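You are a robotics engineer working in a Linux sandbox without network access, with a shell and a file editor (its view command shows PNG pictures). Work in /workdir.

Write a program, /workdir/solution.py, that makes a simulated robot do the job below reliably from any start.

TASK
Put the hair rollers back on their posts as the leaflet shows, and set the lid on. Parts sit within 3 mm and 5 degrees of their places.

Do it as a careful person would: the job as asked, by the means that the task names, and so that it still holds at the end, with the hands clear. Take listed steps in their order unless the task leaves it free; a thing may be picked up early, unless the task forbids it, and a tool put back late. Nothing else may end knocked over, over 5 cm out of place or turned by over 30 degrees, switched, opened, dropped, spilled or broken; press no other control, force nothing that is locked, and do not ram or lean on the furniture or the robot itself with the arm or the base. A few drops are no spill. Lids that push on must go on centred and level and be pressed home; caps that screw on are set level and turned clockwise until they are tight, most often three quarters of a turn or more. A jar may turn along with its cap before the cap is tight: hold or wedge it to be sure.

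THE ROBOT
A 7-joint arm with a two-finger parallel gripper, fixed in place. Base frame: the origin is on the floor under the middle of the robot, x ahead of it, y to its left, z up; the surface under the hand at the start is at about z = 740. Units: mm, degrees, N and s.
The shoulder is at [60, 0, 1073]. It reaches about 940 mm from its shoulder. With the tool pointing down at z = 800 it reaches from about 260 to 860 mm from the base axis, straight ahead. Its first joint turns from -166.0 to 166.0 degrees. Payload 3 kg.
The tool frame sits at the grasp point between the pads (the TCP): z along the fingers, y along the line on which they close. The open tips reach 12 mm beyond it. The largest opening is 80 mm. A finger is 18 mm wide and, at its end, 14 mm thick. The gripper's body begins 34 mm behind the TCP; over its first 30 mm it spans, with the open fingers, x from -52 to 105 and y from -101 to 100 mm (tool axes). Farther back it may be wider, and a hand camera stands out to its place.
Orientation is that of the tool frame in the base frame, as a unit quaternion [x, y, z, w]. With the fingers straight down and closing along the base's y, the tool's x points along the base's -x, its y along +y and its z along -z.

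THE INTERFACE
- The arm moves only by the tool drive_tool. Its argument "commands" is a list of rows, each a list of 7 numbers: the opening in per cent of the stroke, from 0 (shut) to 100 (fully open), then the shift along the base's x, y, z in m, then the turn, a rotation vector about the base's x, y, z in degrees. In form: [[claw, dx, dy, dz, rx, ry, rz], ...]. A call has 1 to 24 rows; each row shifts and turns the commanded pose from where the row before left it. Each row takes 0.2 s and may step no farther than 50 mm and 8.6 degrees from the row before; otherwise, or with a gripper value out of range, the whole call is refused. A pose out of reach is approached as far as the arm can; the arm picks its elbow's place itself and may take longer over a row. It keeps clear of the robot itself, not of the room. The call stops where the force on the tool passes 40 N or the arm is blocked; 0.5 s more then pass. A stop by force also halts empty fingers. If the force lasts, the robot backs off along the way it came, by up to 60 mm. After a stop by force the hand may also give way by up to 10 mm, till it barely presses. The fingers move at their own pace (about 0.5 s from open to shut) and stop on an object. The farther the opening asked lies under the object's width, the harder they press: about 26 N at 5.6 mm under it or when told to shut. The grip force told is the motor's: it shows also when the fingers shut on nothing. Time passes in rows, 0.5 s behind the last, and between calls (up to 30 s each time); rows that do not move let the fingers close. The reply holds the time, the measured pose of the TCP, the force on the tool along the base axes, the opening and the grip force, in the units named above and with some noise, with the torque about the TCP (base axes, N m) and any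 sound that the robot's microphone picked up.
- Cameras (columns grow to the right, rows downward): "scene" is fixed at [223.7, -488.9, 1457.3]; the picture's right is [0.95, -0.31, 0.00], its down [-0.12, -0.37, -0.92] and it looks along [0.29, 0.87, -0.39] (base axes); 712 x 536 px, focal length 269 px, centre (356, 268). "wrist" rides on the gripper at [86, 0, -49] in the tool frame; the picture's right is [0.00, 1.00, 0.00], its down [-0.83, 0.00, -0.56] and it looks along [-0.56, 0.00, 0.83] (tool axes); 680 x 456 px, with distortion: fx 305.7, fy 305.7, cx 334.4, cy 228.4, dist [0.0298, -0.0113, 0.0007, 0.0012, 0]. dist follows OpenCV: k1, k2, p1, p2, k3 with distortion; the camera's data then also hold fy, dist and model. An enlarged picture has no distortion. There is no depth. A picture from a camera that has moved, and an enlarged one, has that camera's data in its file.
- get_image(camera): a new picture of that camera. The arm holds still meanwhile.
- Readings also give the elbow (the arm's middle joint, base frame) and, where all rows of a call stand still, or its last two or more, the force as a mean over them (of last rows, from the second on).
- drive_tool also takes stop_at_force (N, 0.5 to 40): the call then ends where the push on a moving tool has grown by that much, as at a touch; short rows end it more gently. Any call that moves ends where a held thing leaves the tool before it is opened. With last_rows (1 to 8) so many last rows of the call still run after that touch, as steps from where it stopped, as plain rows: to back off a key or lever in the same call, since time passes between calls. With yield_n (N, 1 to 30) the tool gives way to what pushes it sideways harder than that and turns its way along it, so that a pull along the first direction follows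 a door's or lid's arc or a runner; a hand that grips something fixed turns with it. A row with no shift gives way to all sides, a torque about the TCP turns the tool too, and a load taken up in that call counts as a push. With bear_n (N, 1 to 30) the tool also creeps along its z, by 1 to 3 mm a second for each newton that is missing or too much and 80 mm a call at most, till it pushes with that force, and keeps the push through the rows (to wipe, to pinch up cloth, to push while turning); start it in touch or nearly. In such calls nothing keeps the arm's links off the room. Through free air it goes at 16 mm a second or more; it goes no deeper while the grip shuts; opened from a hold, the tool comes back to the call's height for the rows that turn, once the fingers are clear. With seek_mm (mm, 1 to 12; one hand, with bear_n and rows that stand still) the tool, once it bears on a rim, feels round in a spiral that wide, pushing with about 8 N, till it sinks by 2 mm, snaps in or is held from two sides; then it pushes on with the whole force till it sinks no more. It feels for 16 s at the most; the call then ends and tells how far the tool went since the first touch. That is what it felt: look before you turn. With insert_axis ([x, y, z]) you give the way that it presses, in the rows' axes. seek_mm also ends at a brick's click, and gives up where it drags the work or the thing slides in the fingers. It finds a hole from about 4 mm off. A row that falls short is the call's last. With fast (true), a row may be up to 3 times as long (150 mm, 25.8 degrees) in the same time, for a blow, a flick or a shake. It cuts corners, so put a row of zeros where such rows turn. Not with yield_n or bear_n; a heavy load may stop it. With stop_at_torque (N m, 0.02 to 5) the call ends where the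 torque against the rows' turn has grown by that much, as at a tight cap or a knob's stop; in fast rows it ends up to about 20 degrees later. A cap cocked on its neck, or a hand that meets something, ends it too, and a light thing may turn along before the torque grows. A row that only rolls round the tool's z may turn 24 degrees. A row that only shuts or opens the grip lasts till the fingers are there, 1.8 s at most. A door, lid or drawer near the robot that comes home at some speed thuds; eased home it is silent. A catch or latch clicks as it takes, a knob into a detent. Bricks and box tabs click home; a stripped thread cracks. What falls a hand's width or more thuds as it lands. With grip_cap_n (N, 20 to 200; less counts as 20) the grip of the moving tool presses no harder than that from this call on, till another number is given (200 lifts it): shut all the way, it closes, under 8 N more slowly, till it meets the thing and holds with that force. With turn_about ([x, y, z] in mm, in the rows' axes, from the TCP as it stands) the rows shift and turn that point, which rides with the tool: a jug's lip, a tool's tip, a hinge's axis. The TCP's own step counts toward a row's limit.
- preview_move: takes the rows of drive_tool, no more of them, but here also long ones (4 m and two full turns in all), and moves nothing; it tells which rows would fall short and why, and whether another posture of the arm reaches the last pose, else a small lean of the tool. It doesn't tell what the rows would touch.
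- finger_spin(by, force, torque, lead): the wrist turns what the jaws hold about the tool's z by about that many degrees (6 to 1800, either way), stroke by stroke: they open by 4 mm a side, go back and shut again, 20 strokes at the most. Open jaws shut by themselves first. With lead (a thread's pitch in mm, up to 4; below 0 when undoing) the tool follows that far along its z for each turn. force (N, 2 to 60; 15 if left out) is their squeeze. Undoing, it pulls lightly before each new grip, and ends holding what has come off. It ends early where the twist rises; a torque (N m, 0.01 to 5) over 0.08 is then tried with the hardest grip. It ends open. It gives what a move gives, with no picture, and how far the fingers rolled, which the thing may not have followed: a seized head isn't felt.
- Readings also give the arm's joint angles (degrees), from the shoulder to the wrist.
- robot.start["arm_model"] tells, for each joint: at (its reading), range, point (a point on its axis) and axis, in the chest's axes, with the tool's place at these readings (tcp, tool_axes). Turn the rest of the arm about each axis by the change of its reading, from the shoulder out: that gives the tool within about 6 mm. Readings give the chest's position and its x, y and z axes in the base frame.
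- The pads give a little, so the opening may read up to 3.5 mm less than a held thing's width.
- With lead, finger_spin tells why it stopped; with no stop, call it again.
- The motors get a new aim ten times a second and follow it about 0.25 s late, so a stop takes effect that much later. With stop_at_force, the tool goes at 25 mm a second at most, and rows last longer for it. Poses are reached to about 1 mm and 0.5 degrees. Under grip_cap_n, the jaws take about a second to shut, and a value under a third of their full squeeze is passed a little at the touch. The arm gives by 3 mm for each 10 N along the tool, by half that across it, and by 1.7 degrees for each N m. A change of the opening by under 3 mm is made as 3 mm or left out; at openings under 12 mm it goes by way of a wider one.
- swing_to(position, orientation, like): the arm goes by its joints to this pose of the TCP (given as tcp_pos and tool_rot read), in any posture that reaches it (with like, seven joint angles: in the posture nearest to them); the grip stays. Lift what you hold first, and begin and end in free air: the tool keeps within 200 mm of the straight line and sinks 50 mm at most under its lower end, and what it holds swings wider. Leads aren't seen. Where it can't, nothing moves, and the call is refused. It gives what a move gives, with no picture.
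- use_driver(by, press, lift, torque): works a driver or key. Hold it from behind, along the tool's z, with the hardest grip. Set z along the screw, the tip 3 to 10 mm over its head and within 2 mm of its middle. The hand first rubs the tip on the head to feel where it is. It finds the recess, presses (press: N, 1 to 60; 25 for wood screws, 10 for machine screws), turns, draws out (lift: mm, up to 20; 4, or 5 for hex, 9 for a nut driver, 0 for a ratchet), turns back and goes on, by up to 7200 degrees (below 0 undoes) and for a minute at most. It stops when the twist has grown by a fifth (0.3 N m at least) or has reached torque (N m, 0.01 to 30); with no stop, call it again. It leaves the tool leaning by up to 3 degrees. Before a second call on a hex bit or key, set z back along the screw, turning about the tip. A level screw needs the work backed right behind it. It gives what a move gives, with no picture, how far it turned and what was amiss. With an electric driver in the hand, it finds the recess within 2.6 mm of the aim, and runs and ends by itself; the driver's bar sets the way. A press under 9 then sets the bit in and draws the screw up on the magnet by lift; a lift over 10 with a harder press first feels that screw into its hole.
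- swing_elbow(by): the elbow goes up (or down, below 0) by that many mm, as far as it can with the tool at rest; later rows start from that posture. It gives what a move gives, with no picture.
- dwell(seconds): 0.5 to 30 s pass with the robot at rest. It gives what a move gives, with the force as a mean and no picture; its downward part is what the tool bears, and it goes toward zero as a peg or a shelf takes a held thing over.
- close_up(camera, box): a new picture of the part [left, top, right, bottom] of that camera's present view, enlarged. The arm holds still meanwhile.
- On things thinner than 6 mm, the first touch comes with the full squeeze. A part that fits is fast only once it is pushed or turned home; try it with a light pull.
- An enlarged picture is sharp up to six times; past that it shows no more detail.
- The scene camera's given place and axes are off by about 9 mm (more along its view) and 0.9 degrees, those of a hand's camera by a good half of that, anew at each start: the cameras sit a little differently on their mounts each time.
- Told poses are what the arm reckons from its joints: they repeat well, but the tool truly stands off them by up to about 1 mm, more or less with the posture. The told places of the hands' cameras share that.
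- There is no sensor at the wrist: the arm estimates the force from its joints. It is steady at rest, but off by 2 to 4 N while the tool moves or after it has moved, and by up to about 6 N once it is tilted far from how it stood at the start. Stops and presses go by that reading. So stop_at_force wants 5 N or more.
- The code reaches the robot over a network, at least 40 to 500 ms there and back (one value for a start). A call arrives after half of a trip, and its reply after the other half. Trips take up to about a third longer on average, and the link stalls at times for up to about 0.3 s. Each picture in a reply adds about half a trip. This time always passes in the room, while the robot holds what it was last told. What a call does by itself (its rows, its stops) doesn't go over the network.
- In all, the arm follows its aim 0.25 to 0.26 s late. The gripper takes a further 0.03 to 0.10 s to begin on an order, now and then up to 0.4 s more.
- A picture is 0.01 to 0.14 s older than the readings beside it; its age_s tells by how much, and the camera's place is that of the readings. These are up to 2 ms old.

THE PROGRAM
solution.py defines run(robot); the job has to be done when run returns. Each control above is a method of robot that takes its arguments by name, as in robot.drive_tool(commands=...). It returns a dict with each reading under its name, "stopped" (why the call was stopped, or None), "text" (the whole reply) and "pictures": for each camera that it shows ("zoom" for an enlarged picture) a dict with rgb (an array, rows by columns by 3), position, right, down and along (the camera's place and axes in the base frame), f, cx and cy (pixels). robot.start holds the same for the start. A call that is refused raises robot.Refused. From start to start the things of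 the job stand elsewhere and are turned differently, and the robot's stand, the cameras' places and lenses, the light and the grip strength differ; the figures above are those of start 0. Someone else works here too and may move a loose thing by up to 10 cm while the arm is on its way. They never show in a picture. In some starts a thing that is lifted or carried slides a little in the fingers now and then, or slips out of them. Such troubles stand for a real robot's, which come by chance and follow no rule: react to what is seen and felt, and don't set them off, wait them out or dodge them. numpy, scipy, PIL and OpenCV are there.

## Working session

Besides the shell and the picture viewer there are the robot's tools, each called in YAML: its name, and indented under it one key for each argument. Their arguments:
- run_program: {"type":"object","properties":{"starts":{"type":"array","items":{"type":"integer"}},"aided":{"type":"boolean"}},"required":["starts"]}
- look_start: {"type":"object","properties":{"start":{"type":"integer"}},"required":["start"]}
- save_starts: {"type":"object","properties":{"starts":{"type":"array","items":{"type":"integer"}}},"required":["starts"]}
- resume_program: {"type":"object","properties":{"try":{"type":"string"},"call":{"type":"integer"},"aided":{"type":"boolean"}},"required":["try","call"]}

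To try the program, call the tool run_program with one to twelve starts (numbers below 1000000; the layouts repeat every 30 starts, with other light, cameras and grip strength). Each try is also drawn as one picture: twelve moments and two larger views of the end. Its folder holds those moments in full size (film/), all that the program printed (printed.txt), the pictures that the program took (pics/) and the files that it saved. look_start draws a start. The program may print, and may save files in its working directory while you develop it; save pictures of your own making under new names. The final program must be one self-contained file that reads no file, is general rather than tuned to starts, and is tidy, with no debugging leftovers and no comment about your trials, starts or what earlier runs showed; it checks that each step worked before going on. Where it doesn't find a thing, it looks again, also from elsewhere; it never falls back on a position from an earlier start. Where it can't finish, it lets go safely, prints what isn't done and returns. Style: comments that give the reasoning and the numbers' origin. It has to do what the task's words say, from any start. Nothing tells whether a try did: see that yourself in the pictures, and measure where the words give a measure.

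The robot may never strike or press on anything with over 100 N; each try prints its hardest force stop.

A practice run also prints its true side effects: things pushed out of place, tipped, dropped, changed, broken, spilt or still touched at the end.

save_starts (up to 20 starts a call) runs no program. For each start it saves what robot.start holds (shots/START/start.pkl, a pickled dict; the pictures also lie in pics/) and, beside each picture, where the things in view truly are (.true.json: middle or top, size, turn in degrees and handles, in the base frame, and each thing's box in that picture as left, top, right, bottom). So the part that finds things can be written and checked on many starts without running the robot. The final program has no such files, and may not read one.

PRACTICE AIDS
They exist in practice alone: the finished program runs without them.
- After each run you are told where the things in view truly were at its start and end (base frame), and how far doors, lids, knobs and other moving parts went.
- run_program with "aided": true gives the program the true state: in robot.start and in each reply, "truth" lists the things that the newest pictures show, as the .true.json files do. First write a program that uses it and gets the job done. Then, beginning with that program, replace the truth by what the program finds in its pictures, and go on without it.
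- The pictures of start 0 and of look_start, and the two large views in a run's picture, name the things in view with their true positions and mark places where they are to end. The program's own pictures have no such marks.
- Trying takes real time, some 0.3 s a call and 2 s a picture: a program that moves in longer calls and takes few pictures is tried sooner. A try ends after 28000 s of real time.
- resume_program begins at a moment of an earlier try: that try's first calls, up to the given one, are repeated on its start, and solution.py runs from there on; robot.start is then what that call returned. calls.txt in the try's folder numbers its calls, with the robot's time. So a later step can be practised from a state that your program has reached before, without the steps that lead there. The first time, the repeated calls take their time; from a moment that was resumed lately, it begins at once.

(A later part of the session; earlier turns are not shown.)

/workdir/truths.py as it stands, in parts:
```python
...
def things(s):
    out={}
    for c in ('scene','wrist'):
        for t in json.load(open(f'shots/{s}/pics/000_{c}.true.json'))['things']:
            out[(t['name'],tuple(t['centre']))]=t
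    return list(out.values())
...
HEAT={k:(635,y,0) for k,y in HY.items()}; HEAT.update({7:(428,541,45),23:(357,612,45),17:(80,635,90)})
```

```bash
cd /workdir && cat src/40_view.py
```

```text
# ---------------------------------------------------------------------------------
# Pictures
# ---------------------------------------------------------------------------------


class Camera:
    """What is learnt about one camera: its colour cast and how it really sits on its mount."""

    def __init__(self):
        self.error = np.zeros(6)    # a nudge of the told pose
        self.gains = np.ones(3, np.float32)

    def balance(self, rgb):
        """Take the many nearly grey pixels (table, walls) to be grey."""
        pixels = rgb.reshape(-1, 3).astype(np.float32)
        high, low = pixels.max(1), pixels.min(1)
        grey = pixels[(high - low < 0.25 * high) & (high > np.median(high)) & (high < 245)]
        if len(grey):
            self.gains = 1 / np.median(grey / grey.mean(1, keepdims=True), axis=0)


def told_frame(picture):
    axes = np.column_stack([picture["right"], picture["down"], picture["along"]])
    return Frame(np.array(picture["position"], float), Rotation.from_matrix(axes).as_matrix())


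class View:
    """One picture with its geometry."""

    def __init__(self, picture, camera, tool=None):
        self.camera, self.tool = camera, tool
        self.told = told_frame(picture)
        self.rgb = picture["rgb"].astype(np.float32) * camera.gains
        self.grey = self.rgb.mean(2)
        self.focal = np.array([picture["f"], picture.get("fy", picture["f"])])
        self.centre = np.array([picture["cx"], picture["cy"]]) - 0.5    # pixel indices count from a pixel's middle
        self.lens = np.array(picture.get("dist", np.zeros(5)), float)
        self.open = np.ones(self.grey.shape, np.float32)    # 0 where the hand or its load is in the way
        hue, self.saturation, self.value = cv2.split(cv2.cvtColor(self.rgb, cv2.COLOR_RGB2HSV))
        self.hue = hue

    @property
    def frame(self):
        return self.told.nudged(self.camera.error)

    def distort(self, xy):
        k1, k2, p1, p2, k3 = self.lens
        x, y = xy[..., 0], xy[..., 1]
        r2 = np.minimum(x * x + y * y, 2.5)     # the lens model holds only about the field of view
        radial = 1 + r2 * (k1 + r2 * (k2 + r2 * k3))
        return np.stack([x * radial + 2 * p1 * x * y + p2 * (r2 + 2 * x * x),
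                         y * radial + p1 * (r2 + 2 * y * y) + 2 * p2 * x * y], -1)

    def project(self, points):
        local = self.frame.inner(points)
        xy = np.clip(local[..., :2] / np.maximum(local[..., 2:], 1e-3), -20, 20)
        return self.distort(xy) * self.focal + self.centre

    def rays(self, pixels):
        seen = (np.asarray(pixels, float) - self.centre) / self.focal
        xy = seen
        for _ in range(5):
            xy = xy + seen - self.distort(xy)
        return unit(np.concatenate([xy, np.ones_like(xy[..., :1])], -1) @ self.frame.axes.T)

    def on_level(self, pixels, z):
        rays, eye = self.rays(pixels), self.frame.origin
        return eye + rays * (z - eye[2]) / np.minimum(rays[..., 2:], -1e-3)

    def sample(self, image, points):
        """The image's values where the points appear; 0 outside the picture."""
        pixels = self.project(points).astype(np.float32)
        shape = pixels.shape[:-1]
        pixels = pixels.reshape(-1, shape[-1], 2)
        return cv2.remap(np.float32(image), pixels, None, cv2.INTER_LINEAR).reshape(shape)

    def sees(self, points):
        return self.sample(self.open, np.atleast_2d(points)) > 0.99

    def shadow(self, points):
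        """The pixels covered by the convex hull of the points."""
        mask = np.zeros(self.grey.shape, np.uint8)
        corners = np.round(self.project(points) * 8).astype(np.int32)
        cv2.fillConvexPoly(mask, cv2.convexHull(corners), 1, shift=3)
        return mask > 0

    def hide(self, points):
        self.open[self.shadow(points)] = 0

    def hide_fingers(self, width):
        """Mask the fingers, tips and shanks apart, with 3 mm to spare."""
        for side in (-1, 1):
            tip = lattice((-12, 12), (-1, 17), (-11, 13))
            shank = np.vstack([lattice((-13, 13), (4, 18), (-9,)), lattice((-14, 14), (2, 30), (-28, -38))])
            for part in (tip, shank):
                self.hide(self.tool.outer((part + [0, width / 2, 0]) * [1, side, 1]))

    def coloured(self, size):
        """The pixels that have a roller size's colour.

        Hues keep within about 6 degrees of their own. The dark deck and the lid share
        the purple hue, but their saturation stays under 0.2.
        """
        off = np.abs(wrap(self.hue - size.hue))
        return (off < 15) & (self.saturation > (0.24 if size is SIZES[0] else 0.17)) & (self.value > 25)

    def tint(self, size):
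        """How much of that colour each pixel has. Being linear, it keeps blurred edges in place."""
        pure = cv2.cvtColor(np.float32([[[size.hue, 1, 1]]]), cv2.COLOR_HSV2RGB)[0, 0]
        pure = unit(pure - pure.mean())
        aside = np.cross(pure, unit(np.ones(3))).astype(np.float32)
        return np.maximum(self.rgb @ pure - np.abs(self.rgb @ aside), 0)


def level_grid(centre, half, step):
    """A square of points on the level of centre; its first index runs along x."""
    ticks = np.arange(-half, half + step / 2, step)
    return centre + lattice(ticks, ticks, (0,)).reshape(len(ticks), len(ticks), 3)


def edge_offsets(view, image, points, outward, reach, least_step):
    """Look across an outline for the steepest fall of the image.

    Returns how far out from each point it lies, and whether it is a clear edge.
    """
    ticks = np.linspace(-reach - 1, reach + 1, 61)
    lines = points[:, None] + ticks[:, None] * outward[:, None]
    pixel = np.linalg.norm(points.mean(0) - view.frame.origin) / view.focal[0]
    blur = max(0.7 * pixel / (ticks[1] - ticks[0]), 1)
    profile = view.sample(image, lines)
    fall = -gaussian_filter1d(profile, blur, axis=1, order=1, mode="nearest")
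    best = np.clip(fall.argmax(1), 1, len(ticks) - 2)
    rows = np.arange(len(points))
    before, peak, after = (fall[rows, best + k] for k in (-1, 0, 1))
    between = np.clip(0.5 * (before - after) / np.minimum(before - 2 * peak + after, -1e-9), -1, 1)
    offsets = ticks[best] + between * (ticks[1] - ticks[0])
    step = peak * 4 * pixel / (ticks[1] - ticks[0])     # the camera spreads an edge over some four pixels
    return offsets, (step > least_step) & (np.abs(offsets) < reach) & view.sees(lines[:, ::15]).all(1)


def fit_outline(frame, views, images, outline, give, reaches, least_step):
    """Move a frame until a thing's outline lies on the edges in the pictures.

    outline(eye) gives, in that frame and for a camera at eye, points of the outline, its
    direction there, and a vector to the side where the image is lower. give is how far each
    of the six nudges is trusted to be off. Returns the frame and, for each view, which
    points then lie on an edge and which are in sight.
    """
    total = np.zeros(6)
    for reach in reaches:
        slopes, offsets, hits, visible = [], [], [], []
        for view, image in zip(views, images):
            eye = frame.inner(view.frame.origin)
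            points, tangents, sides = outline(eye)
            outward = unit(np.cross(points - eye, tangents))
            outward *= np.sign(np.sum(outward * sides, 1, keepdims=True))
            offset, clear = edge_offsets(view, image, frame.outer(points), outward @ frame.axes.T, reach, least_step)
            slopes.append(np.hstack([outward, np.radians(np.cross(points, outward))])[clear])
            offsets.append(offset[clear])
            hits.append(clear & (np.abs(offset) < 1))
            visible.append(view.sees(frame.outer(points)))
        slopes, offsets = np.vstack(slopes), np.concatenate(offsets)
        step, stiffness = np.zeros(6), 1 / np.square(give)
        for scale in (reach, reach / 2, reach / 4, reach / 6):     # stray edges count less and less
            weight = 1 / (1 + ((offsets - slopes @ step) / scale) ** 2) ** 2
            step = np.linalg.solve(slopes.T * weight @ slopes + np.diag(stiffness),
                                   slopes.T @ (weight * offsets) - stiffness * total)
        frame, total = frame.nudged(step), total + step
    return frame, hits, visible


def share(hits, visible):
    """The part of an outline in sight that lies on edges; nothing if too little is in sight."""
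    seen = sum(map(np.sum, visible))
    return sum(map(np.sum, hits)) / seen if seen >= 12 else 0.0


def rectangle(half, count, corner):
    """Points along a level rectangle's sides, short of its corners, with tangents and outward normals."""
    points, normals = [], []
    for axis in (0, 1):
        for sign in (-1, 1):
            side, normal = np.zeros((count, 3)), np.zeros((count, 3))
            side[:, axis], normal[:, axis] = sign * half[axis], sign
            side[:, 1 - axis] = np.linspace(-1, 1, count) * (half[1 - axis] - corner)
            points.append(side)
            normals.append(normal)
    normals = np.vstack(normals)
    return np.vstack(points), np.cross(UP, normals), normals


def block_outline(half, low, high, count, corner):
    """The outline of a block from above: the foot of the sides that face the eye, else their top."""
    def outline(eye):
        points, tangents, normals = rectangle(half, count, corner)
        points[:, 2] = np.where(np.sum((eye - points) * normals, 1) > 0, low, high)
        return points, tangents, normals
    return outline


# ---------------------------------------------------------------------------------
# The heater
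# ---------------------------------------------------------------------------------


def spot_heater(view, centre, half):
    """Search a square of the table for a dark deck in a light rim. Returns a frame, or None."""
    step = 4.0
    grid = level_grid(np.array([centre[0], centre[1], TABLE_GUESS + DECK_HEIGHT - 2]), half + 160, step)
    light = cv2.GaussianBlur(np.log(view.sample(view.grey, grid) + 8), (0, 0), 0.7)
    seen = np.float32(view.sees(grid))
    rim, _, normals = rectangle(DECK_HALF + 4, 9, 15)
    cells, pad = len(grid) - 80, 40

    def at(image, offset):
        i, j = np.round(offset[:2] / step).astype(int) + pad
        return image[i:i + cells, j:j + cells]

    best, found = 0.0, None
    for yaw in range(0, 180, 3):
        axes, sides = turn("z", yaw), np.zeros((4, cells, cells), np.float32)
        for number, (point, normal) in enumerate(zip(rim @ axes.T, normals @ axes.T)):
            inside = point - 14 * normal
            sides[number // 9] += np.clip(at(light, point) - at(light, inside), 0, 0.6) * at(seen, point) * at(seen, inside)
        score = (sides.mean(0) + sides.min(0)) / (2 * 9 * 0.6)     # 1 if all four sides are plain to see
        i, j = np.unravel_index(score.argmax(), score.shape)
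        if score[i, j] > best:
            best, found = score[i, j], Frame.level([*grid[i + pad, j + pad, :2], TABLE_GUESS], yaw)
    return found if best > 0.55 else None


def fit_heater(heater, views, reaches, height_give=0.01):
    """Refine the heater's frame on the edge of its dark deck. Returns it and the share of the edge found."""
    outline = block_outline(DECK_HALF, RIM_HEIGHT, DECK_HEIGHT, 20, 12)
    darkness = [-view.grey for view in views]
    give = np.array([10, 10, height_give, 1e-3, 1e-3, 5])
    heater, hits, visible = fit_outline(heater, views, darkness, outline, give, reaches, 25)
    return heater, share(hits, visible)


def post_contrast(heater, view, numbers=range(13)):
    """How much lighter the tips of these posts look than the deck does."""
    tips = [seat.foot + UP * (POST_HEIGHT - DECK_HEIGHT) for seat in seats(heater)]
    deck = view.sample(view.grey, heater.outer(lattice((-27, 24), (-100, -56, 0, 56, 100), (DECK_HEIGHT,))))
    return view.sample(view.grey, np.array(tips)[list(numbers)]) / np.median(deck[deck > 0])


# ---------------------------------------------------------------------------------
# Rollers
# ---------------------------------------------------------------------------------


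def ring(radius, count=24):
    angle = np.linspace(0, 2 * np.pi, count, endpoint=False)
    return radius * np.column_stack([np.cos(angle), np.sin(angle), 0 * angle])


def find_dot(view, near):
    """The middle of a red dot on the level of a point within 3 mm of it, or None."""
    redness = view.rgb[..., 0] - view.rgb[..., 2]       # all three kinds of roller are much bluer than the dot
    for _ in range(3):
        patch = level_grid(near, 8, 0.25)
        if not view.sees(patch).all():
            return None
        red, far = view.sample(redness, patch), np.linalg.norm(patch - near, axis=2)
        around, peak = np.median(red[(far > 6) & (far < 8)]), np.percentile(red[far < 4], 90)
        if peak < max(around + 15, 25):
            return None
        weight = np.clip(((red - around) / (peak - around) - 0.3) / 0.4, 0, 1) * (far < 6.5)
        near = np.tensordot(weight, patch, 2) / weight.sum()
    radius = np.sqrt(weight.sum() / np.pi) * 0.25
    return near if 0.65 < radius / DOT_RADIUS < 1.4 else None


def has_top(view, size, dot):
    """Whether a disc of that size's colour lies round the dot."""
    points = dot + np.vstack([ring(7), ring(size.radius - 3)])
    # A lamp's glare can pale a top, so here the hue alone decides.
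    fits = (np.abs(wrap(view.hue - size.hue)) < 20) & (view.saturation > 0.1)
    return view.sample(fits, points).mean() > 0.85


def upright_rollers(view, bench, foot_level):
    """The rollers that stand dot up with their feet on that level."""
    grid = level_grid(bench.heater.outer([30, -60, foot_level + ROLLER_LENGTH]), 520, 1.5)
    red = view.sample(view.rgb[..., 0] - view.rgb[..., 2], grid)
    spots = cv2.GaussianBlur(red, (0, 0), 1.2) - cv2.GaussianBlur(red, (0, 0), 3.5)
    near = np.linalg.norm(grid - view.frame.origin, axis=2) < 480      # farther off a dot is under 4 pixels wide
    found = []
    for place in grid[(spots == maximum_filter(spots, 9)) & (spots > 6) & (red > 20) & near]:
        sizes = [size for size in SIZES if has_top(view, size, place)] if bench.on_table(place) else []
        dot = find_dot(view, place) if sizes else None
        if dot is not None:
            found.append(Roller(sizes[0], dot - UP * ROLLER_LENGTH / 2, UP))
    return found


def roller_outline(size):
    """A roller's outline in its own frame: an arc at each end and the body's two flanks."""
    def outline(eye):
        towards, graze = np.arctan2(eye[1], eye[0]), np.arccos(min(size.radius / np.hypot(*eye[:2]), 1))
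        points, tangents, sides = [], [], []
        for end in (-1, 1):
            face_seen = end * eye[2] > ROLLER_LENGTH / 2
            span = np.pi - graze if face_seen else graze
            angle = towards + np.pi * face_seen + np.linspace(-0.9, 0.9, 17) * span
            out = np.column_stack([np.cos(angle), np.sin(angle), 0 * angle])
            points.append(out * (size.radius - 0.2) + UP * end * (ROLLER_LENGTH / 2 - 0.2))    # its edges are eased
            tangents.append(np.cross(UP, out))
            sides.append(out * size.radius + UP * end * ROLLER_LENGTH / 2)
        for side in (-1, 1):
            out = np.tile([np.cos(towards + side * graze), np.sin(towards + side * graze), 0], (11, 1))
            points.append(out * (size.radius - RIB_DEPTH) + np.linspace(-17, 15, 11)[:, None] * UP)
            tangents.append(np.tile(UP, (11, 1)))
            sides.append(out)
        points, sides = np.vstack(points), np.vstack(sides)
        rays = unit(points - eye)
        middle_ray = unit(-eye)
        return points, np.vstack(tangents), rays - middle_ray * (rays @ middle_ray)[:, None]
    return outline


def fit_roller(roller, views, give, reaches):
    """Refine a roller on its coloured outline. Returns it and the share of the outline found."""
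    tints = [view.tint(roller.size) for view in views]
    frame, hits, visible = fit_outline(roller.frame(), views, tints, roller_outline(roller.size),
                                       np.array(give, float), reaches, 10)
    return Roller(roller.size, frame.origin, frame.axes[:, 2], roller.top_known), share(hits, visible)


def other_rollers(view, bench, known):
    """Rollers that lie or stand on their heads: coloured patches that the known ones leave unexplained."""
    spare = view.open > 0
    for roller in known:
        spare &= ~view.shadow(roller.rims(1.5))
    found = []
    for size in SIZES:
        mask = cv2.morphologyEx(np.uint8(view.coloured(size) & spare), cv2.MORPH_OPEN, np.ones((3, 3)))
        count, labels, stats, centres = cv2.connectedComponentsWithStats(mask)
        for label in range(1, count):
            middle = view.on_level(centres[label], bench.table + size.radius)
            distance = np.linalg.norm(middle - view.frame.origin)
            area = stats[label, cv2.CC_STAT_AREA] * (distance / view.focal[0]) ** 2
            if distance < 520 and area > 2.5 * size.radius ** 2 and bench.on_table(middle):
                roller = explain_patch(view, bench, size, (labels == label), centres[label], spare)
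                if roller is not None:
                    found.append(roller)
    return found


def explain_patch(view, bench, size, blob, centre, spare):
    """The resting pose of a roller that covers a coloured patch best, or None."""
    guesses = []
    for floor in (0, DECK_HEIGHT):
        for axis in [-UP, *ring(1, 24)[:12]]:
            height = floor + (ROLLER_LENGTH / 2 if axis[2] else size.radius)
            middle = view.on_level(centre, bench.table + height)
            over_heater = (np.abs(bench.heater.inner(middle)[:2]) < HEATER_HALF).all()
            if over_heater == (floor > 0):
                guesses.append(Roller(size, middle, axis, top_known=False))

    def match(roller):
        shadow = view.shadow(roller.rims()) & spare
        return (shadow & blob).sum() / max((shadow | blob).sum(), 1)

    fits = []
    for guess in sorted(guesses, key=match)[-3:]:
        give = (15, 0.01, 15, 0.01, 15, 0.01) if guess.lying else (15, 15, 0.01, 0.01, 0.01, 0.01)
        roller, found = fit_roller(guess, [view], give, (9, 6, 4, 2.5, 2))
        fits.append((match(roller) + found / 2, roller))
    score, roller = max(fits, key=lambda fit: fit[0], default=(0, None))
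    return roller if score > 1.0 and bench.on_table(roller.middle) else None


def rollers_in(view, bench):
    """All the loose rollers that a picture shows."""
    standing = [roller for roller in upright_rollers(view, bench, 0) if confirmed(view, roller)]
    return standing + other_rollers(view, bench, standing + bench.seated())


def confirmed(view, roller):
    """Whether the roller's colour fills the place where its whole body should appear."""
    points = roller.middle + np.linspace(-22, 22, 7)[:, None] * roller.axis
    points = points[view.sees(points)]
    any_roller = np.any([view.coloured(size) for size in SIZES], axis=0)
    return not len(points) or view.sample(any_roller, points).mean() > 0.4


def calibrate(camera, views, bench):
    """Find how the hand camera really sits from the same dots in several views.

    Returns the dots' positions and the median miss in mm.
    """
    dots, sightings = [], []
    for view in views:
        for roller in upright_rollers(view, bench, 0) + upright_rollers(view, bench, DECK_HEIGHT):
            on_heater = (np.abs(bench.heater.inner(roller.top)[:2]) < DECK_HALF).all()
            if on_heater != (roller.top[2] > bench.table + ROLLER_LENGTH + 10):
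                continue
            # Before calibration a dot is up to 12 mm off; like rollers stand farther apart than 30.
            same = [n for n, dot in enumerate(dots) if np.linalg.norm(dot - roller.top) < 18]
            if not same:
                dots.append(roller.top)
            sightings.append((view, same[0] if same else len(dots) - 1, view.project(roller.top)))
    often = [n for n in range(len(dots)) if sum(number == n for _, number, _ in sightings) >= 3]
    if len(often) < 4:
        return [], np.inf
    groups = [(view, [often.index(n) for v, n, _ in sightings if v is view and n in often],
               np.array([pixel for v, n, pixel in sightings if v is view and n in often])) for view in views]

    def misses(values):
        camera.error, places = values[:6], values[6:].reshape(-1, 3)
        across = [np.cross(places[numbers] - view.frame.origin, view.rays(pixels))
                  for view, numbers, pixels in groups if numbers]
        return np.r_[np.vstack(across).ravel(), 0.1 * values[:6] / [5, 5, 5, 0.5, 0.5, 0.5]]   # the task's figures

    fit = least_squares(misses, np.r_[camera.error, np.ravel([dots[n] for n in often])], loss="cauchy", f_scale=0.5)
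    camera.error = fit.x[:6]
    return fit.x[6:].reshape(-1, 3), np.median(np.linalg.norm(fit.fun[:-6].reshape(-1, 3), axis=1))


def end_mark(view, roller):
    """+1 if the picture shows that the dot is at the roller's supposed top, -1 if at its foot, else 0."""
    frame = roller.frame()
    eye = frame.inner(view.frame.origin)
    end = np.sign(eye[2])
    face = UP * end * ROLLER_LENGTH / 2
    middle = frame.outer(face + np.vstack([ring(0.7, 6), ring(1.5, 8)]))
    brim = frame.outer(face + ring(roller.size.radius - 3))
    if end * unit(eye - face)[2] < 0.45 or not view.sees(brim).all():
        return 0
    if view.sample(view.coloured(roller.size), brim).mean() < 0.7:      # something else is in front of it
        return 0
    inner, outer = (np.array([np.median(view.sample(view.rgb[..., k], points)) for k in range(3)])
                    for points in (middle, brim))
    # The dot is as red as any roller or redder, with little blue; the hole is a darker shade of the roller.
    if inner[0] > 0.72 * outer[0] and inner[0] > 1.9 * inner[2]:
        return int(end)
    return -int(end) if inner.sum() < 0.72 * outer.sum() and inner[0] < 0.72 * outer[0] else 0


# ---------------------------------------------------------------------------------
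# The leaflet and the lid. Both are found by their cream colour on a bluish grey ground.
# ---------------------------------------------------------------------------------


def creaminess(view):
    return view.grey + 3 * (view.rgb[..., 0] - view.rgb[..., 2])


def leaflet_outline(_eye=None):
    points, tangents, normals = rectangle((LEAFLET_LENGTH / 2, LEAFLET_HALF_WIDTH), 20, 8)
    upright = np.array([[0, 0, 1], [0, 1, 0], [1, 0, 0]])
    return points @ upright + UP * LEAFLET_LENGTH / 2, tangents @ upright, normals @ upright


def find_leaflet(view, bench):
    """The leaflet's frame, searched for behind the heater, or None."""
    image = np.minimum(creaminess(view), 1.1 * np.percentile(creaminess(view), 90))
    points, _, normals = leaflet_outline()
    places = [bench.leaning(LEAFLET_NEAR_X + x, y) for x, y in lattice(np.arange(-80, 81, 5), np.arange(-170, 171, 5))]
    inside, outside = (np.array([place.outer(points + by * normals) for place in places]) for by in (-4, 5))
    steps = np.clip(view.sample(image, inside) - view.sample(image, outside), -40, 40)
    best = places[np.sum(steps * view.sees(inside) * view.sees(outside), axis=1).argmax()]
    give = np.array([6, 10, 2, 0.2, 2, 2])
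    leaflet, hits, visible = fit_outline(best, [view], [image], leaflet_outline, give, (7, 5, 4), 12)
    return leaflet if share(hits, visible) > 0.4 else None


def fit_lid(lid, views, give, reaches):
    """Refine the clear lid's frame on its opaque handle. Returns it and the share of the outline found."""
    handle = lid @ Frame.level(UP * LID_HEIGHT, 0)
    outline = block_outline(HANDLE_HALF, 0, HANDLE_HEIGHT, 12, 4)
    handle, hits, visible = fit_outline(handle, views, [creaminess(view) for view in views], outline,
                                        np.array(give, float), reaches, 15)
    return handle @ Frame.level(-UP * LID_HEIGHT, 0), share(hits, visible)


def find_lid(view, bench, floor=0.0):
    """The frame of a lid that stands that high over the table, or None."""
    warm = (np.abs(view.hue - 36) < 22) & (view.saturation > 0.09) & (view.saturation < 0.4) & (view.value > 60)
    mask = cv2.morphologyEx(np.uint8(warm & (view.open > 0)), cv2.MORPH_OPEN, np.ones((3, 3)))
    count, labels, stats, centres = cv2.connectedComponentsWithStats(mask)
    box = lattice(*(HANDLE_HALF[:, None] * [-1, 1]), (LID_HEIGHT, LID_HEIGHT + HANDLE_HEIGHT))
    best, found = 1.1, None
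    for label in range(1, count):
        middle = view.on_level(centres[label], bench.table + floor + LID_HEIGHT + HANDLE_HEIGHT / 2)
        area = stats[label, cv2.CC_STAT_AREA] * (np.linalg.norm(middle - view.frame.origin) / view.focal[0]) ** 2
        if not (500 < area < 4000 and bench.on_table(middle)):      # its top is 900 mm2, and its sides add to that
            continue

        def match(lid, blob=(labels == label)):
            shadow = view.shadow(lid.outer(box))
            return (shadow & blob).sum() / (shadow | blob).sum()

        guess = max((Frame.level([*middle[:2], bench.table + floor], yaw) for yaw in range(0, 180, 10)), key=match)
        lid, on_edges = fit_lid(guess, [view], (10, 10, 0.01, 0.001, 0.001, 10), (6, 4, 3, 2))
        if match(lid) + on_edges > best:
            best, found = match(lid) + on_edges, lid
    return found


def is_seated(view, seat):
    """Whether the picture shows a dot of the right roller where it is when the roller is home."""
    dot = find_dot(view, seat.top)
    return dot is not None and np.linalg.norm(dot - seat.top) < 2.5 and has_top(view, seat.size, dot)


def in_each_other(a, b):
    spine = a.middle + np.linspace(-20, 20, 5)[:, None] * a.axis
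    return rod_distance(spine, b.middle, b.axis, b.size.radius, ROLLER_LENGTH).min() < a.size.radius / 2


def same_roller(roller, others):
    """The one of the others that is this roller, unmoved but for errors of measurement, or None."""
    return next((other for other in others if other.size is roller.size and abs(other.axis @ roller.axis) > 0.97
                 and np.linalg.norm(other.middle - roller.middle) < 8), None)


def denied(views, roller, bench):
    """Whether most pictures with a free sight of its place show no such colour there."""
    spine = roller.middle + np.linspace(-20, 20, 5)[:, None] * roller.axis
    votes = []
    for view in views:
        sight = spine[:, None] + np.linspace(0.03, 0.6, 40)[:, None] * (view.frame.origin - spine[:, None])
        free = view.sees(spine) & (bench.distance(sight, [roller]).min(axis=1) > 2)
        if free.sum() >= 3 and np.linalg.norm(roller.middle - view.frame.origin) < 520:
            votes.append(view.sample(view.coloured(roller.size), spine[free]).mean() < 0.5)
    return len(votes) > 0 and np.mean(votes) > 0.5
```

```bash
cd /workdir && cat build.sh dev_tail.py dev_survey.py replay.py truths.py t_plan.py mont.py; ls runs; ls runs/$(ls runs | tail -1)
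```

```text
#!/bin/bash
# build.sh [dev]: concatenate src into solution.py (dev adds the call recorder)
cd /workdir; cat src/[0-9]*.py > sol.py
if [ -n "$1" ]; then cat sol.py dev_tail.py $2 > solution.py; else cp sol.py solution.py; fi


# ---- dev recorder
import pickle as _pk, traceback as _tb
class _Rec:
    def __init__(s, robot):
        s.r=robot; s.start=robot.start; s.Refused=robot.Refused; s.log=[]
    def __getattr__(s, name):
        f=getattr(s.r,name)
        def call(**kw):
            out=f(**kw); o=dict(out); o['pictures']={c:{k:v for k,v in p.items() if k!='rgb'} for c,p in out.get('pictures',{}).items()}
            s.log.append((name,kw,o))
            if out.get('stopped'): print(f'   [call {len(s.log)} stopped: {out["stopped"]}]')
            return out
        return call
def _wrap(body):
    def run(robot):
        rec=_Rec(robot)
        try: body(rec)
        finally:
            st=dict(robot.start); st['pictures']={c:{k:v for k,v in p.items() if k!='rgb'} for c,p in st.get('pictures',{}).items()}
            _pk.dump((st,rec.log),open('log.pkl','wb'))
    return run
if 'run' in globals(): run=_wrap(run)
def _survey(robot):
    j=Job(robot); j.set_up(); b=j.bench
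    print(j.arm.camera.error.round(2), b.heater.origin.round(1), round(b.heater.yaw,2), len(b.loose), b.lid and b.lid.origin.round(), b.leaflet and b.heater.inner(b.leaflet.origin).round())
run=_wrap(_survey)
import pickle, cv2, numpy as np, glob
class End(Exception): pass
def _rgb(run,n,cam): return cv2.imread(f'runs/{run}/pics/{n:03d}_{cam}.png')[...,::-1].copy()
def load(run):
    st,log=pickle.load(open(f'runs/{run}/log.pkl','rb'))
    for c,p in st['pictures'].items(): p['rgb']=_rgb(run,0,c)
    return st,log
class Fake:
    Refused=type('Refused',(Exception,),{})
    def __init__(s,run,stop=None): s.run=run; s.start,s.log=load(run); s.n=0; s.stop=stop or len(s.log)
    def __getattr__(s,name):
        def call(**kw):
            if s.n>=s.stop: raise End('log over')
            nm,k,o=s.log[s.n]; s.n+=1
            if nm!=name: raise End(f'call {s.n}: {nm} logged, {name} asked')
            o=dict(o); o['pictures']={c:dict(p,rgb=_rgb(s.run,s.n,c)) for c,p in o['pictures'].items()}
            return o
        return call
def views(run,arm):
    """all wrist pictures of a run as (call number, View)"""
    st,log=load(run); out=[]
    for n,(nm,k,o) in enumerate(log,1):
        if 'gripper_width' in o: arm.width=o['gripper_width']
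        for c,p in o['pictures'].items(): out.append((n,arm.view(dict(p,rgb=_rgb(run,n,c)))))
    return out
import json
def things(s):
    out={}
    for c in ('scene','wrist'):
        for t in json.load(open(f'shots/{s}/pics/000_{c}.true.json'))['things']:
            out[(t['name'],tuple(t['centre']))]=t
    return list(out.values())
if __name__=='__main__':
  for s in range(30):
    T=things(s)
    print('--',s, {n:sum(t['name'].startswith(n) for t in T) for n in ('large','medium','small')})
    for t in T:
        if 'hair' not in t['name'] or t['tilt']>0: print('   ',t['name'],t['centre'],t['size'],t['yaw'],t['tilt'],t['foot_top_z'])
HY={0:330,1:380,2:380,3:430,4:330,5:380,6:380,8:430,9:430,10:430,11:380,12:430,13:330,14:430,15:480,16:330,18:330,19:430,20:330,21:430,22:330,24:330,25:330,26:430,27:380,28:430,29:330}
HEAT={k:(635,y,0) for k,y in HY.items()}; HEAT.update({7:(428,541,45),23:(357,612,45),17:(80,635,90)})
from sol import *
from truths import *
import time,sys
def bench_of(s):
    x,y,a=HEAT[s]; b=Bench(Frame.level([x,y,740],a))
    for t in things(s):
        if 'hair' in t['name']:
            sz=[z for z in SIZES if t['name'].startswith(z.name)][0]
            c=np.array(t['centre'],float)
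            if t['tilt']: c[2]=740+sz.radius
            b.loose.append(Roller(sz,c,turn('z',t['yaw']-90)[:,0] if t['tilt'] else UP))
        if 'lid' in t['name']: b.lid=Frame.level([*t['centre'][:2],740],t['yaw'])
    return b
if __name__=='__main__':
  for s in (map(int,sys.argv[1:]) if sys.argv[1:] else range(30)):
    b=bench_of(s); out=[]; t0=time.time()
    for n,seat in enumerate(seats(b.heater)):
        c=[r for r in b.loose if r.size is seat.size]
        g=[(mounting_grasp(b,r,seat),r) for r in c if r.upright]; g=[x for x in g if x[0]]
        if g:
            G,r=min(g,key=lambda x:x[0].cost)
            if G.cost>14 or abs(G.pose[4])>20: out.append(f'{n}:p{G.pose[4]:.0f}c{G.cost:.0f}')
        else:
            r=c[0]
            if r.upright: out.append(f'{n}:NOSTAND {b.heater.inner(r.middle).round()}')
            else:
                G=standing_up_grasp(b,r); C=carrying_grasp(b,r)
                out.append(f'{n}:L '+(f'su{G.cost:.0f} ' if G else '')+(f'[{C.pose[4]:.0f},{C.pose[5]:.0f},{"end" if C.span>60 else "x"},c{C.cost:.0f}]' if C else f'NONE {b.heater.inner(r.middle).round()}'))
        b.loose.remove(r); b.filled.add(n)
    G=lid_grasp(b,b.lid)
    if G: out.append(f'lid p{G.pose[4]:.0f} c{G.cost:.0f}')
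    else:
        D=lid_drag(b); out.append(f'drag {D and (D[0][3:].round(),D[1].round())} {b.heater.inner(b.lid.origin).round()}')
    print(s,' '.join(out),f'{time.time()-t0:.0f}s',flush=True)
import sys, cv2, numpy as np
# usage: mont.py out cols scale files...
out,cols,sc=sys.argv[1],int(sys.argv[2]),float(sys.argv[3])
ims=[cv2.imread(f) for f in sys.argv[4:]]
H=max(i.shape[0] for i in ims); W=max(i.shape[1] for i in ims)
T=[]
for f,i in zip(sys.argv[4:],ims):
    c=np.zeros((H,W,3),np.uint8); c[:i.shape[0],:i.shape[1]]=i
    c=cv2.resize(c,None,fx=sc,fy=sc,interpolation=cv2.INTER_AREA)
    cv2.putText(c,f.split('/')[-1][:-4],(3,14),0,0.45,(0,255,255),1)
    T.append(c)
while len(T)%cols: T.append(np.zeros_like(T[0]))
cv2.imwrite(out,np.vstack([np.hstack(T[i:i+cols]) for i in range(0,len(T),cols)]))
002_start1
004_start1
005_start1
006_start1
007_start0
008_start0
008_start17
calls.txt
film
film.png
log.pkl
pics
printed.txt
solution.py
```

View /workdir/start0/pics/000_scene.png

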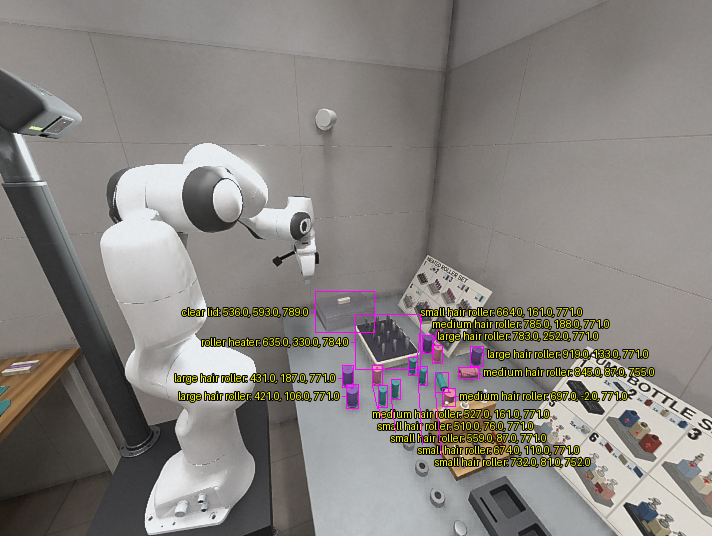

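View /workdir/start0/pics/000_wrist.png

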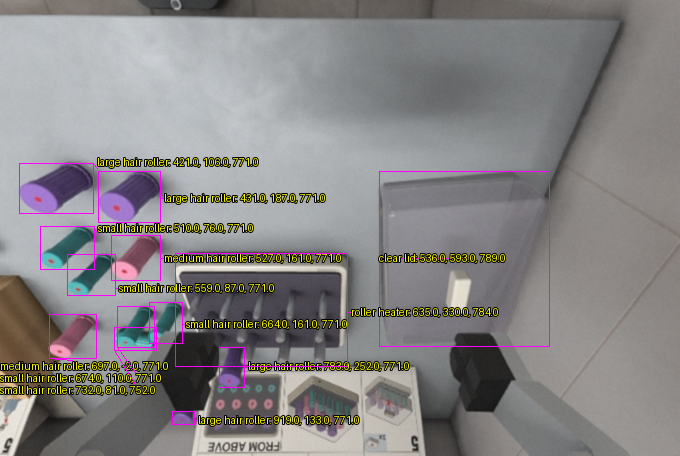

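```bash
cd /workdir && sed -i 's/17:(80,635,90)/17:(70,635,90)/' truths.py && python - <<'E'
from truths import *
import json
for s in range(30):
    T=things(s); x,y,a=HEAT[s]
    import numpy as np
    c,sn=np.cos(np.radians(a)),np.sin(np.radians(a))
    o=[]
    for t in T:
        if 'hair' not in t['name'] and 'lid' not in t['name'] and 'heater' not in t['name']:
            d=np.array(t['centre'][:2])-[x,y]; o.append((t['name'],round(c*d[0]+sn*d[1]),round(-sn*d[0]+c*d[1]),t['centre'][2],t['size'],t['yaw'],t['tilt']))
    if o: print(s,o)
E
cat runs/008_start0/printed.txt; head -c 1500 shots/0/pics/000_wrist.true.json
```

```text
1 [('white pump', -17, -410, 812.0, [22.0, 22.0, 124.0], 90.0, 0), ('screw collar', -111, -466, 748.0, [31.0, 31.0, 16.0], 90.0, 0)]
5 [('white pump', -17, -410, 812.0, [22.0, 22.0, 124.0], 90.0, 0), ('screw collar', -111, -466, 748.0, [31.0, 31.0, 16.0], 90.0, 0)]
8 [('white pump', -17, -410, 812.0, [22.0, 22.0, 124.0], 90.0, 0), ('screw collar', -111, -400, 748.0, [31.0, 31.0, 16.0], 90.0, 0)]
9 [('screw collar', -111, -400, 748.0, [31.0, 31.0, 16.0], 90.0, 0)]
11 [('white pump', -17, -410, 812.0, [22.0, 22.0, 124.0], 90.0, 0)]
12 [('white pump', -17, -410, 812.0, [22.0, 22.0, 124.0], 90.0, 0), ('screw collar', -111, -400, 748.0, [31.0, 31.0, 16.0], 90.0, 0)]
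14 [('white pump', -17, -410, 812.0, [22.0, 22.0, 124.0], 90.0, 0), ('screw collar', -111, -532, 748.0, [31.0, 31.0, 16.0], 90.0, 0)]
15 [('white pump', -17, -410, 812.0, [22.0, 22.0, 124.0], 90.0, 0), ('screw collar', -111, -400, 748.0, [31.0, 31.0, 16.0], 90.0, 0)]
16 [('white pump', -17, -410, 812.0, [22.0, 22.0, 124.0], 90.0, 0)]
20 [('white pump', -17, -410, 812.0, [22.0, 22.0, 124.0], 90.0, 0), ('screw collar', -111, -532, 748.0, [31.0, 31.0, 16.0], 90.0, 0)]
23 [('white pump', -17, -410, 812.0, [22.0, 22.0, 124.0], 135.0, 0), ('screw collar', -112, -400, 748.0, [31.0, 31.0, 16.0], 135.0, 0)]
24 [('white pump', -17, -410, 812.0, [22.0, 22.0, 124.0], 90.0, 0), ('screw collar', -111, -400, 748.0, [31.0, 31.0, 16.0], 90.0, 0)]
25 [('screw collar', -111, -466, 748.0, [31.0, 31.0, 16.0], 90.0, 0), ('screw collar', -111, -532, 748.0, [31.0, 31.0, 16.0], 90.0, 0)]
26 [('screw collar', -111, -400, 748.0, [31.0, 31.0, 16.0], 90.0, 0)]
28 [('white pump', -17, -410, 812.0, [22.0, 22.0, 124.0], 90.0, 0), ('screw collar', -111, -400, 748.0, [31.0, 31.0, 16.0], 90.0, 0)]
29 [('white pump', -17, -410, 812.0, [22.0, 22.0, 124.0], 90.0, 0), ('screw collar', -111, -400, 748.0, [31.0, 31.0, 16.0], 90.0, 0)]
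[-0.91 -2.01 -4.71  0.45  0.32 -0.29] [635.  331.  739.9] 0.07 13 [537. 594. 740.] [198.  62.   5.]
{"time_s": 0.0, "things": [{"name": "large hair roller", "centre": [431.0, 187.0, 771.0], "size": [38.0, 36.0, 62.0], "yaw": 70.0, "tilt": 0, "foot_top_z": [740.0, 802.0], "box": [98, 171, 160, 222]}, {"name": "large hair roller", "centre": [421.0, 106.0, 771.0], "size": [38.0, 36.0, 62.0], "yaw": 81.0, "tilt": 0, "foot_top_z": [740.0, 802.0], "box": [19, 163, 93, 213]}, {"name": "large hair roller", "centre": [783.0, 252.0, 771.0], "size": [38.0, 36.0, 62.0], "yaw": 91.0, "tilt": 0, "foot_top_z": [740.0, 802.0], "box": [219, 347, 244, 387]}, {"name": "large hair roller", "centre": [919.0, 133.0, 771.0], "size": [38.0, 36.0, 62.0], "yaw": 117.0, "tilt": 0, "foot_top_z": [740.0, 802.0], "box": [172, 411, 194, 424]}, {"name": "medium hair roller", "centre": [527.0, 161.0, 771.0], "size": [32.0, 30.0, 62.0], "yaw": 72.0, "tilt": 0, "foot_top_z": [740.0, 802.0], "box": [111, 235, 160, 280]}, {"name": "medium hair roller", "centre": [697.0, -2.0, 771.0], "size": [32.0, 30.0, 62.0], "yaw": 77.0, "tilt": 0, "foot_top_z": [740.0, 802.0], "box": [49, 314, 96, 358]}, {"name": "medium hair roller", "centre": [785.0, 188.0, 771.0], "size": [32.0, 30.0, 62.0], "yaw": 118.0, "tilt": 0, "foot_top_z": [740.0, 802.0]}, {"name": "medium hair roller", "centre": [845.0, 87.0, 755.0], "size": [32.0, 30.0, 62.0], "yaw": 80.0, "tilt": 90, "foot_top_z": [740.0, 770.0]}, {"name": "small hair roller", "centre": [510.0, 76.0, 771.0], "size": [26.0, 25.0, 62.0], "yaw": 99.0, "tilt": 0, "foot_top_z": [74
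```

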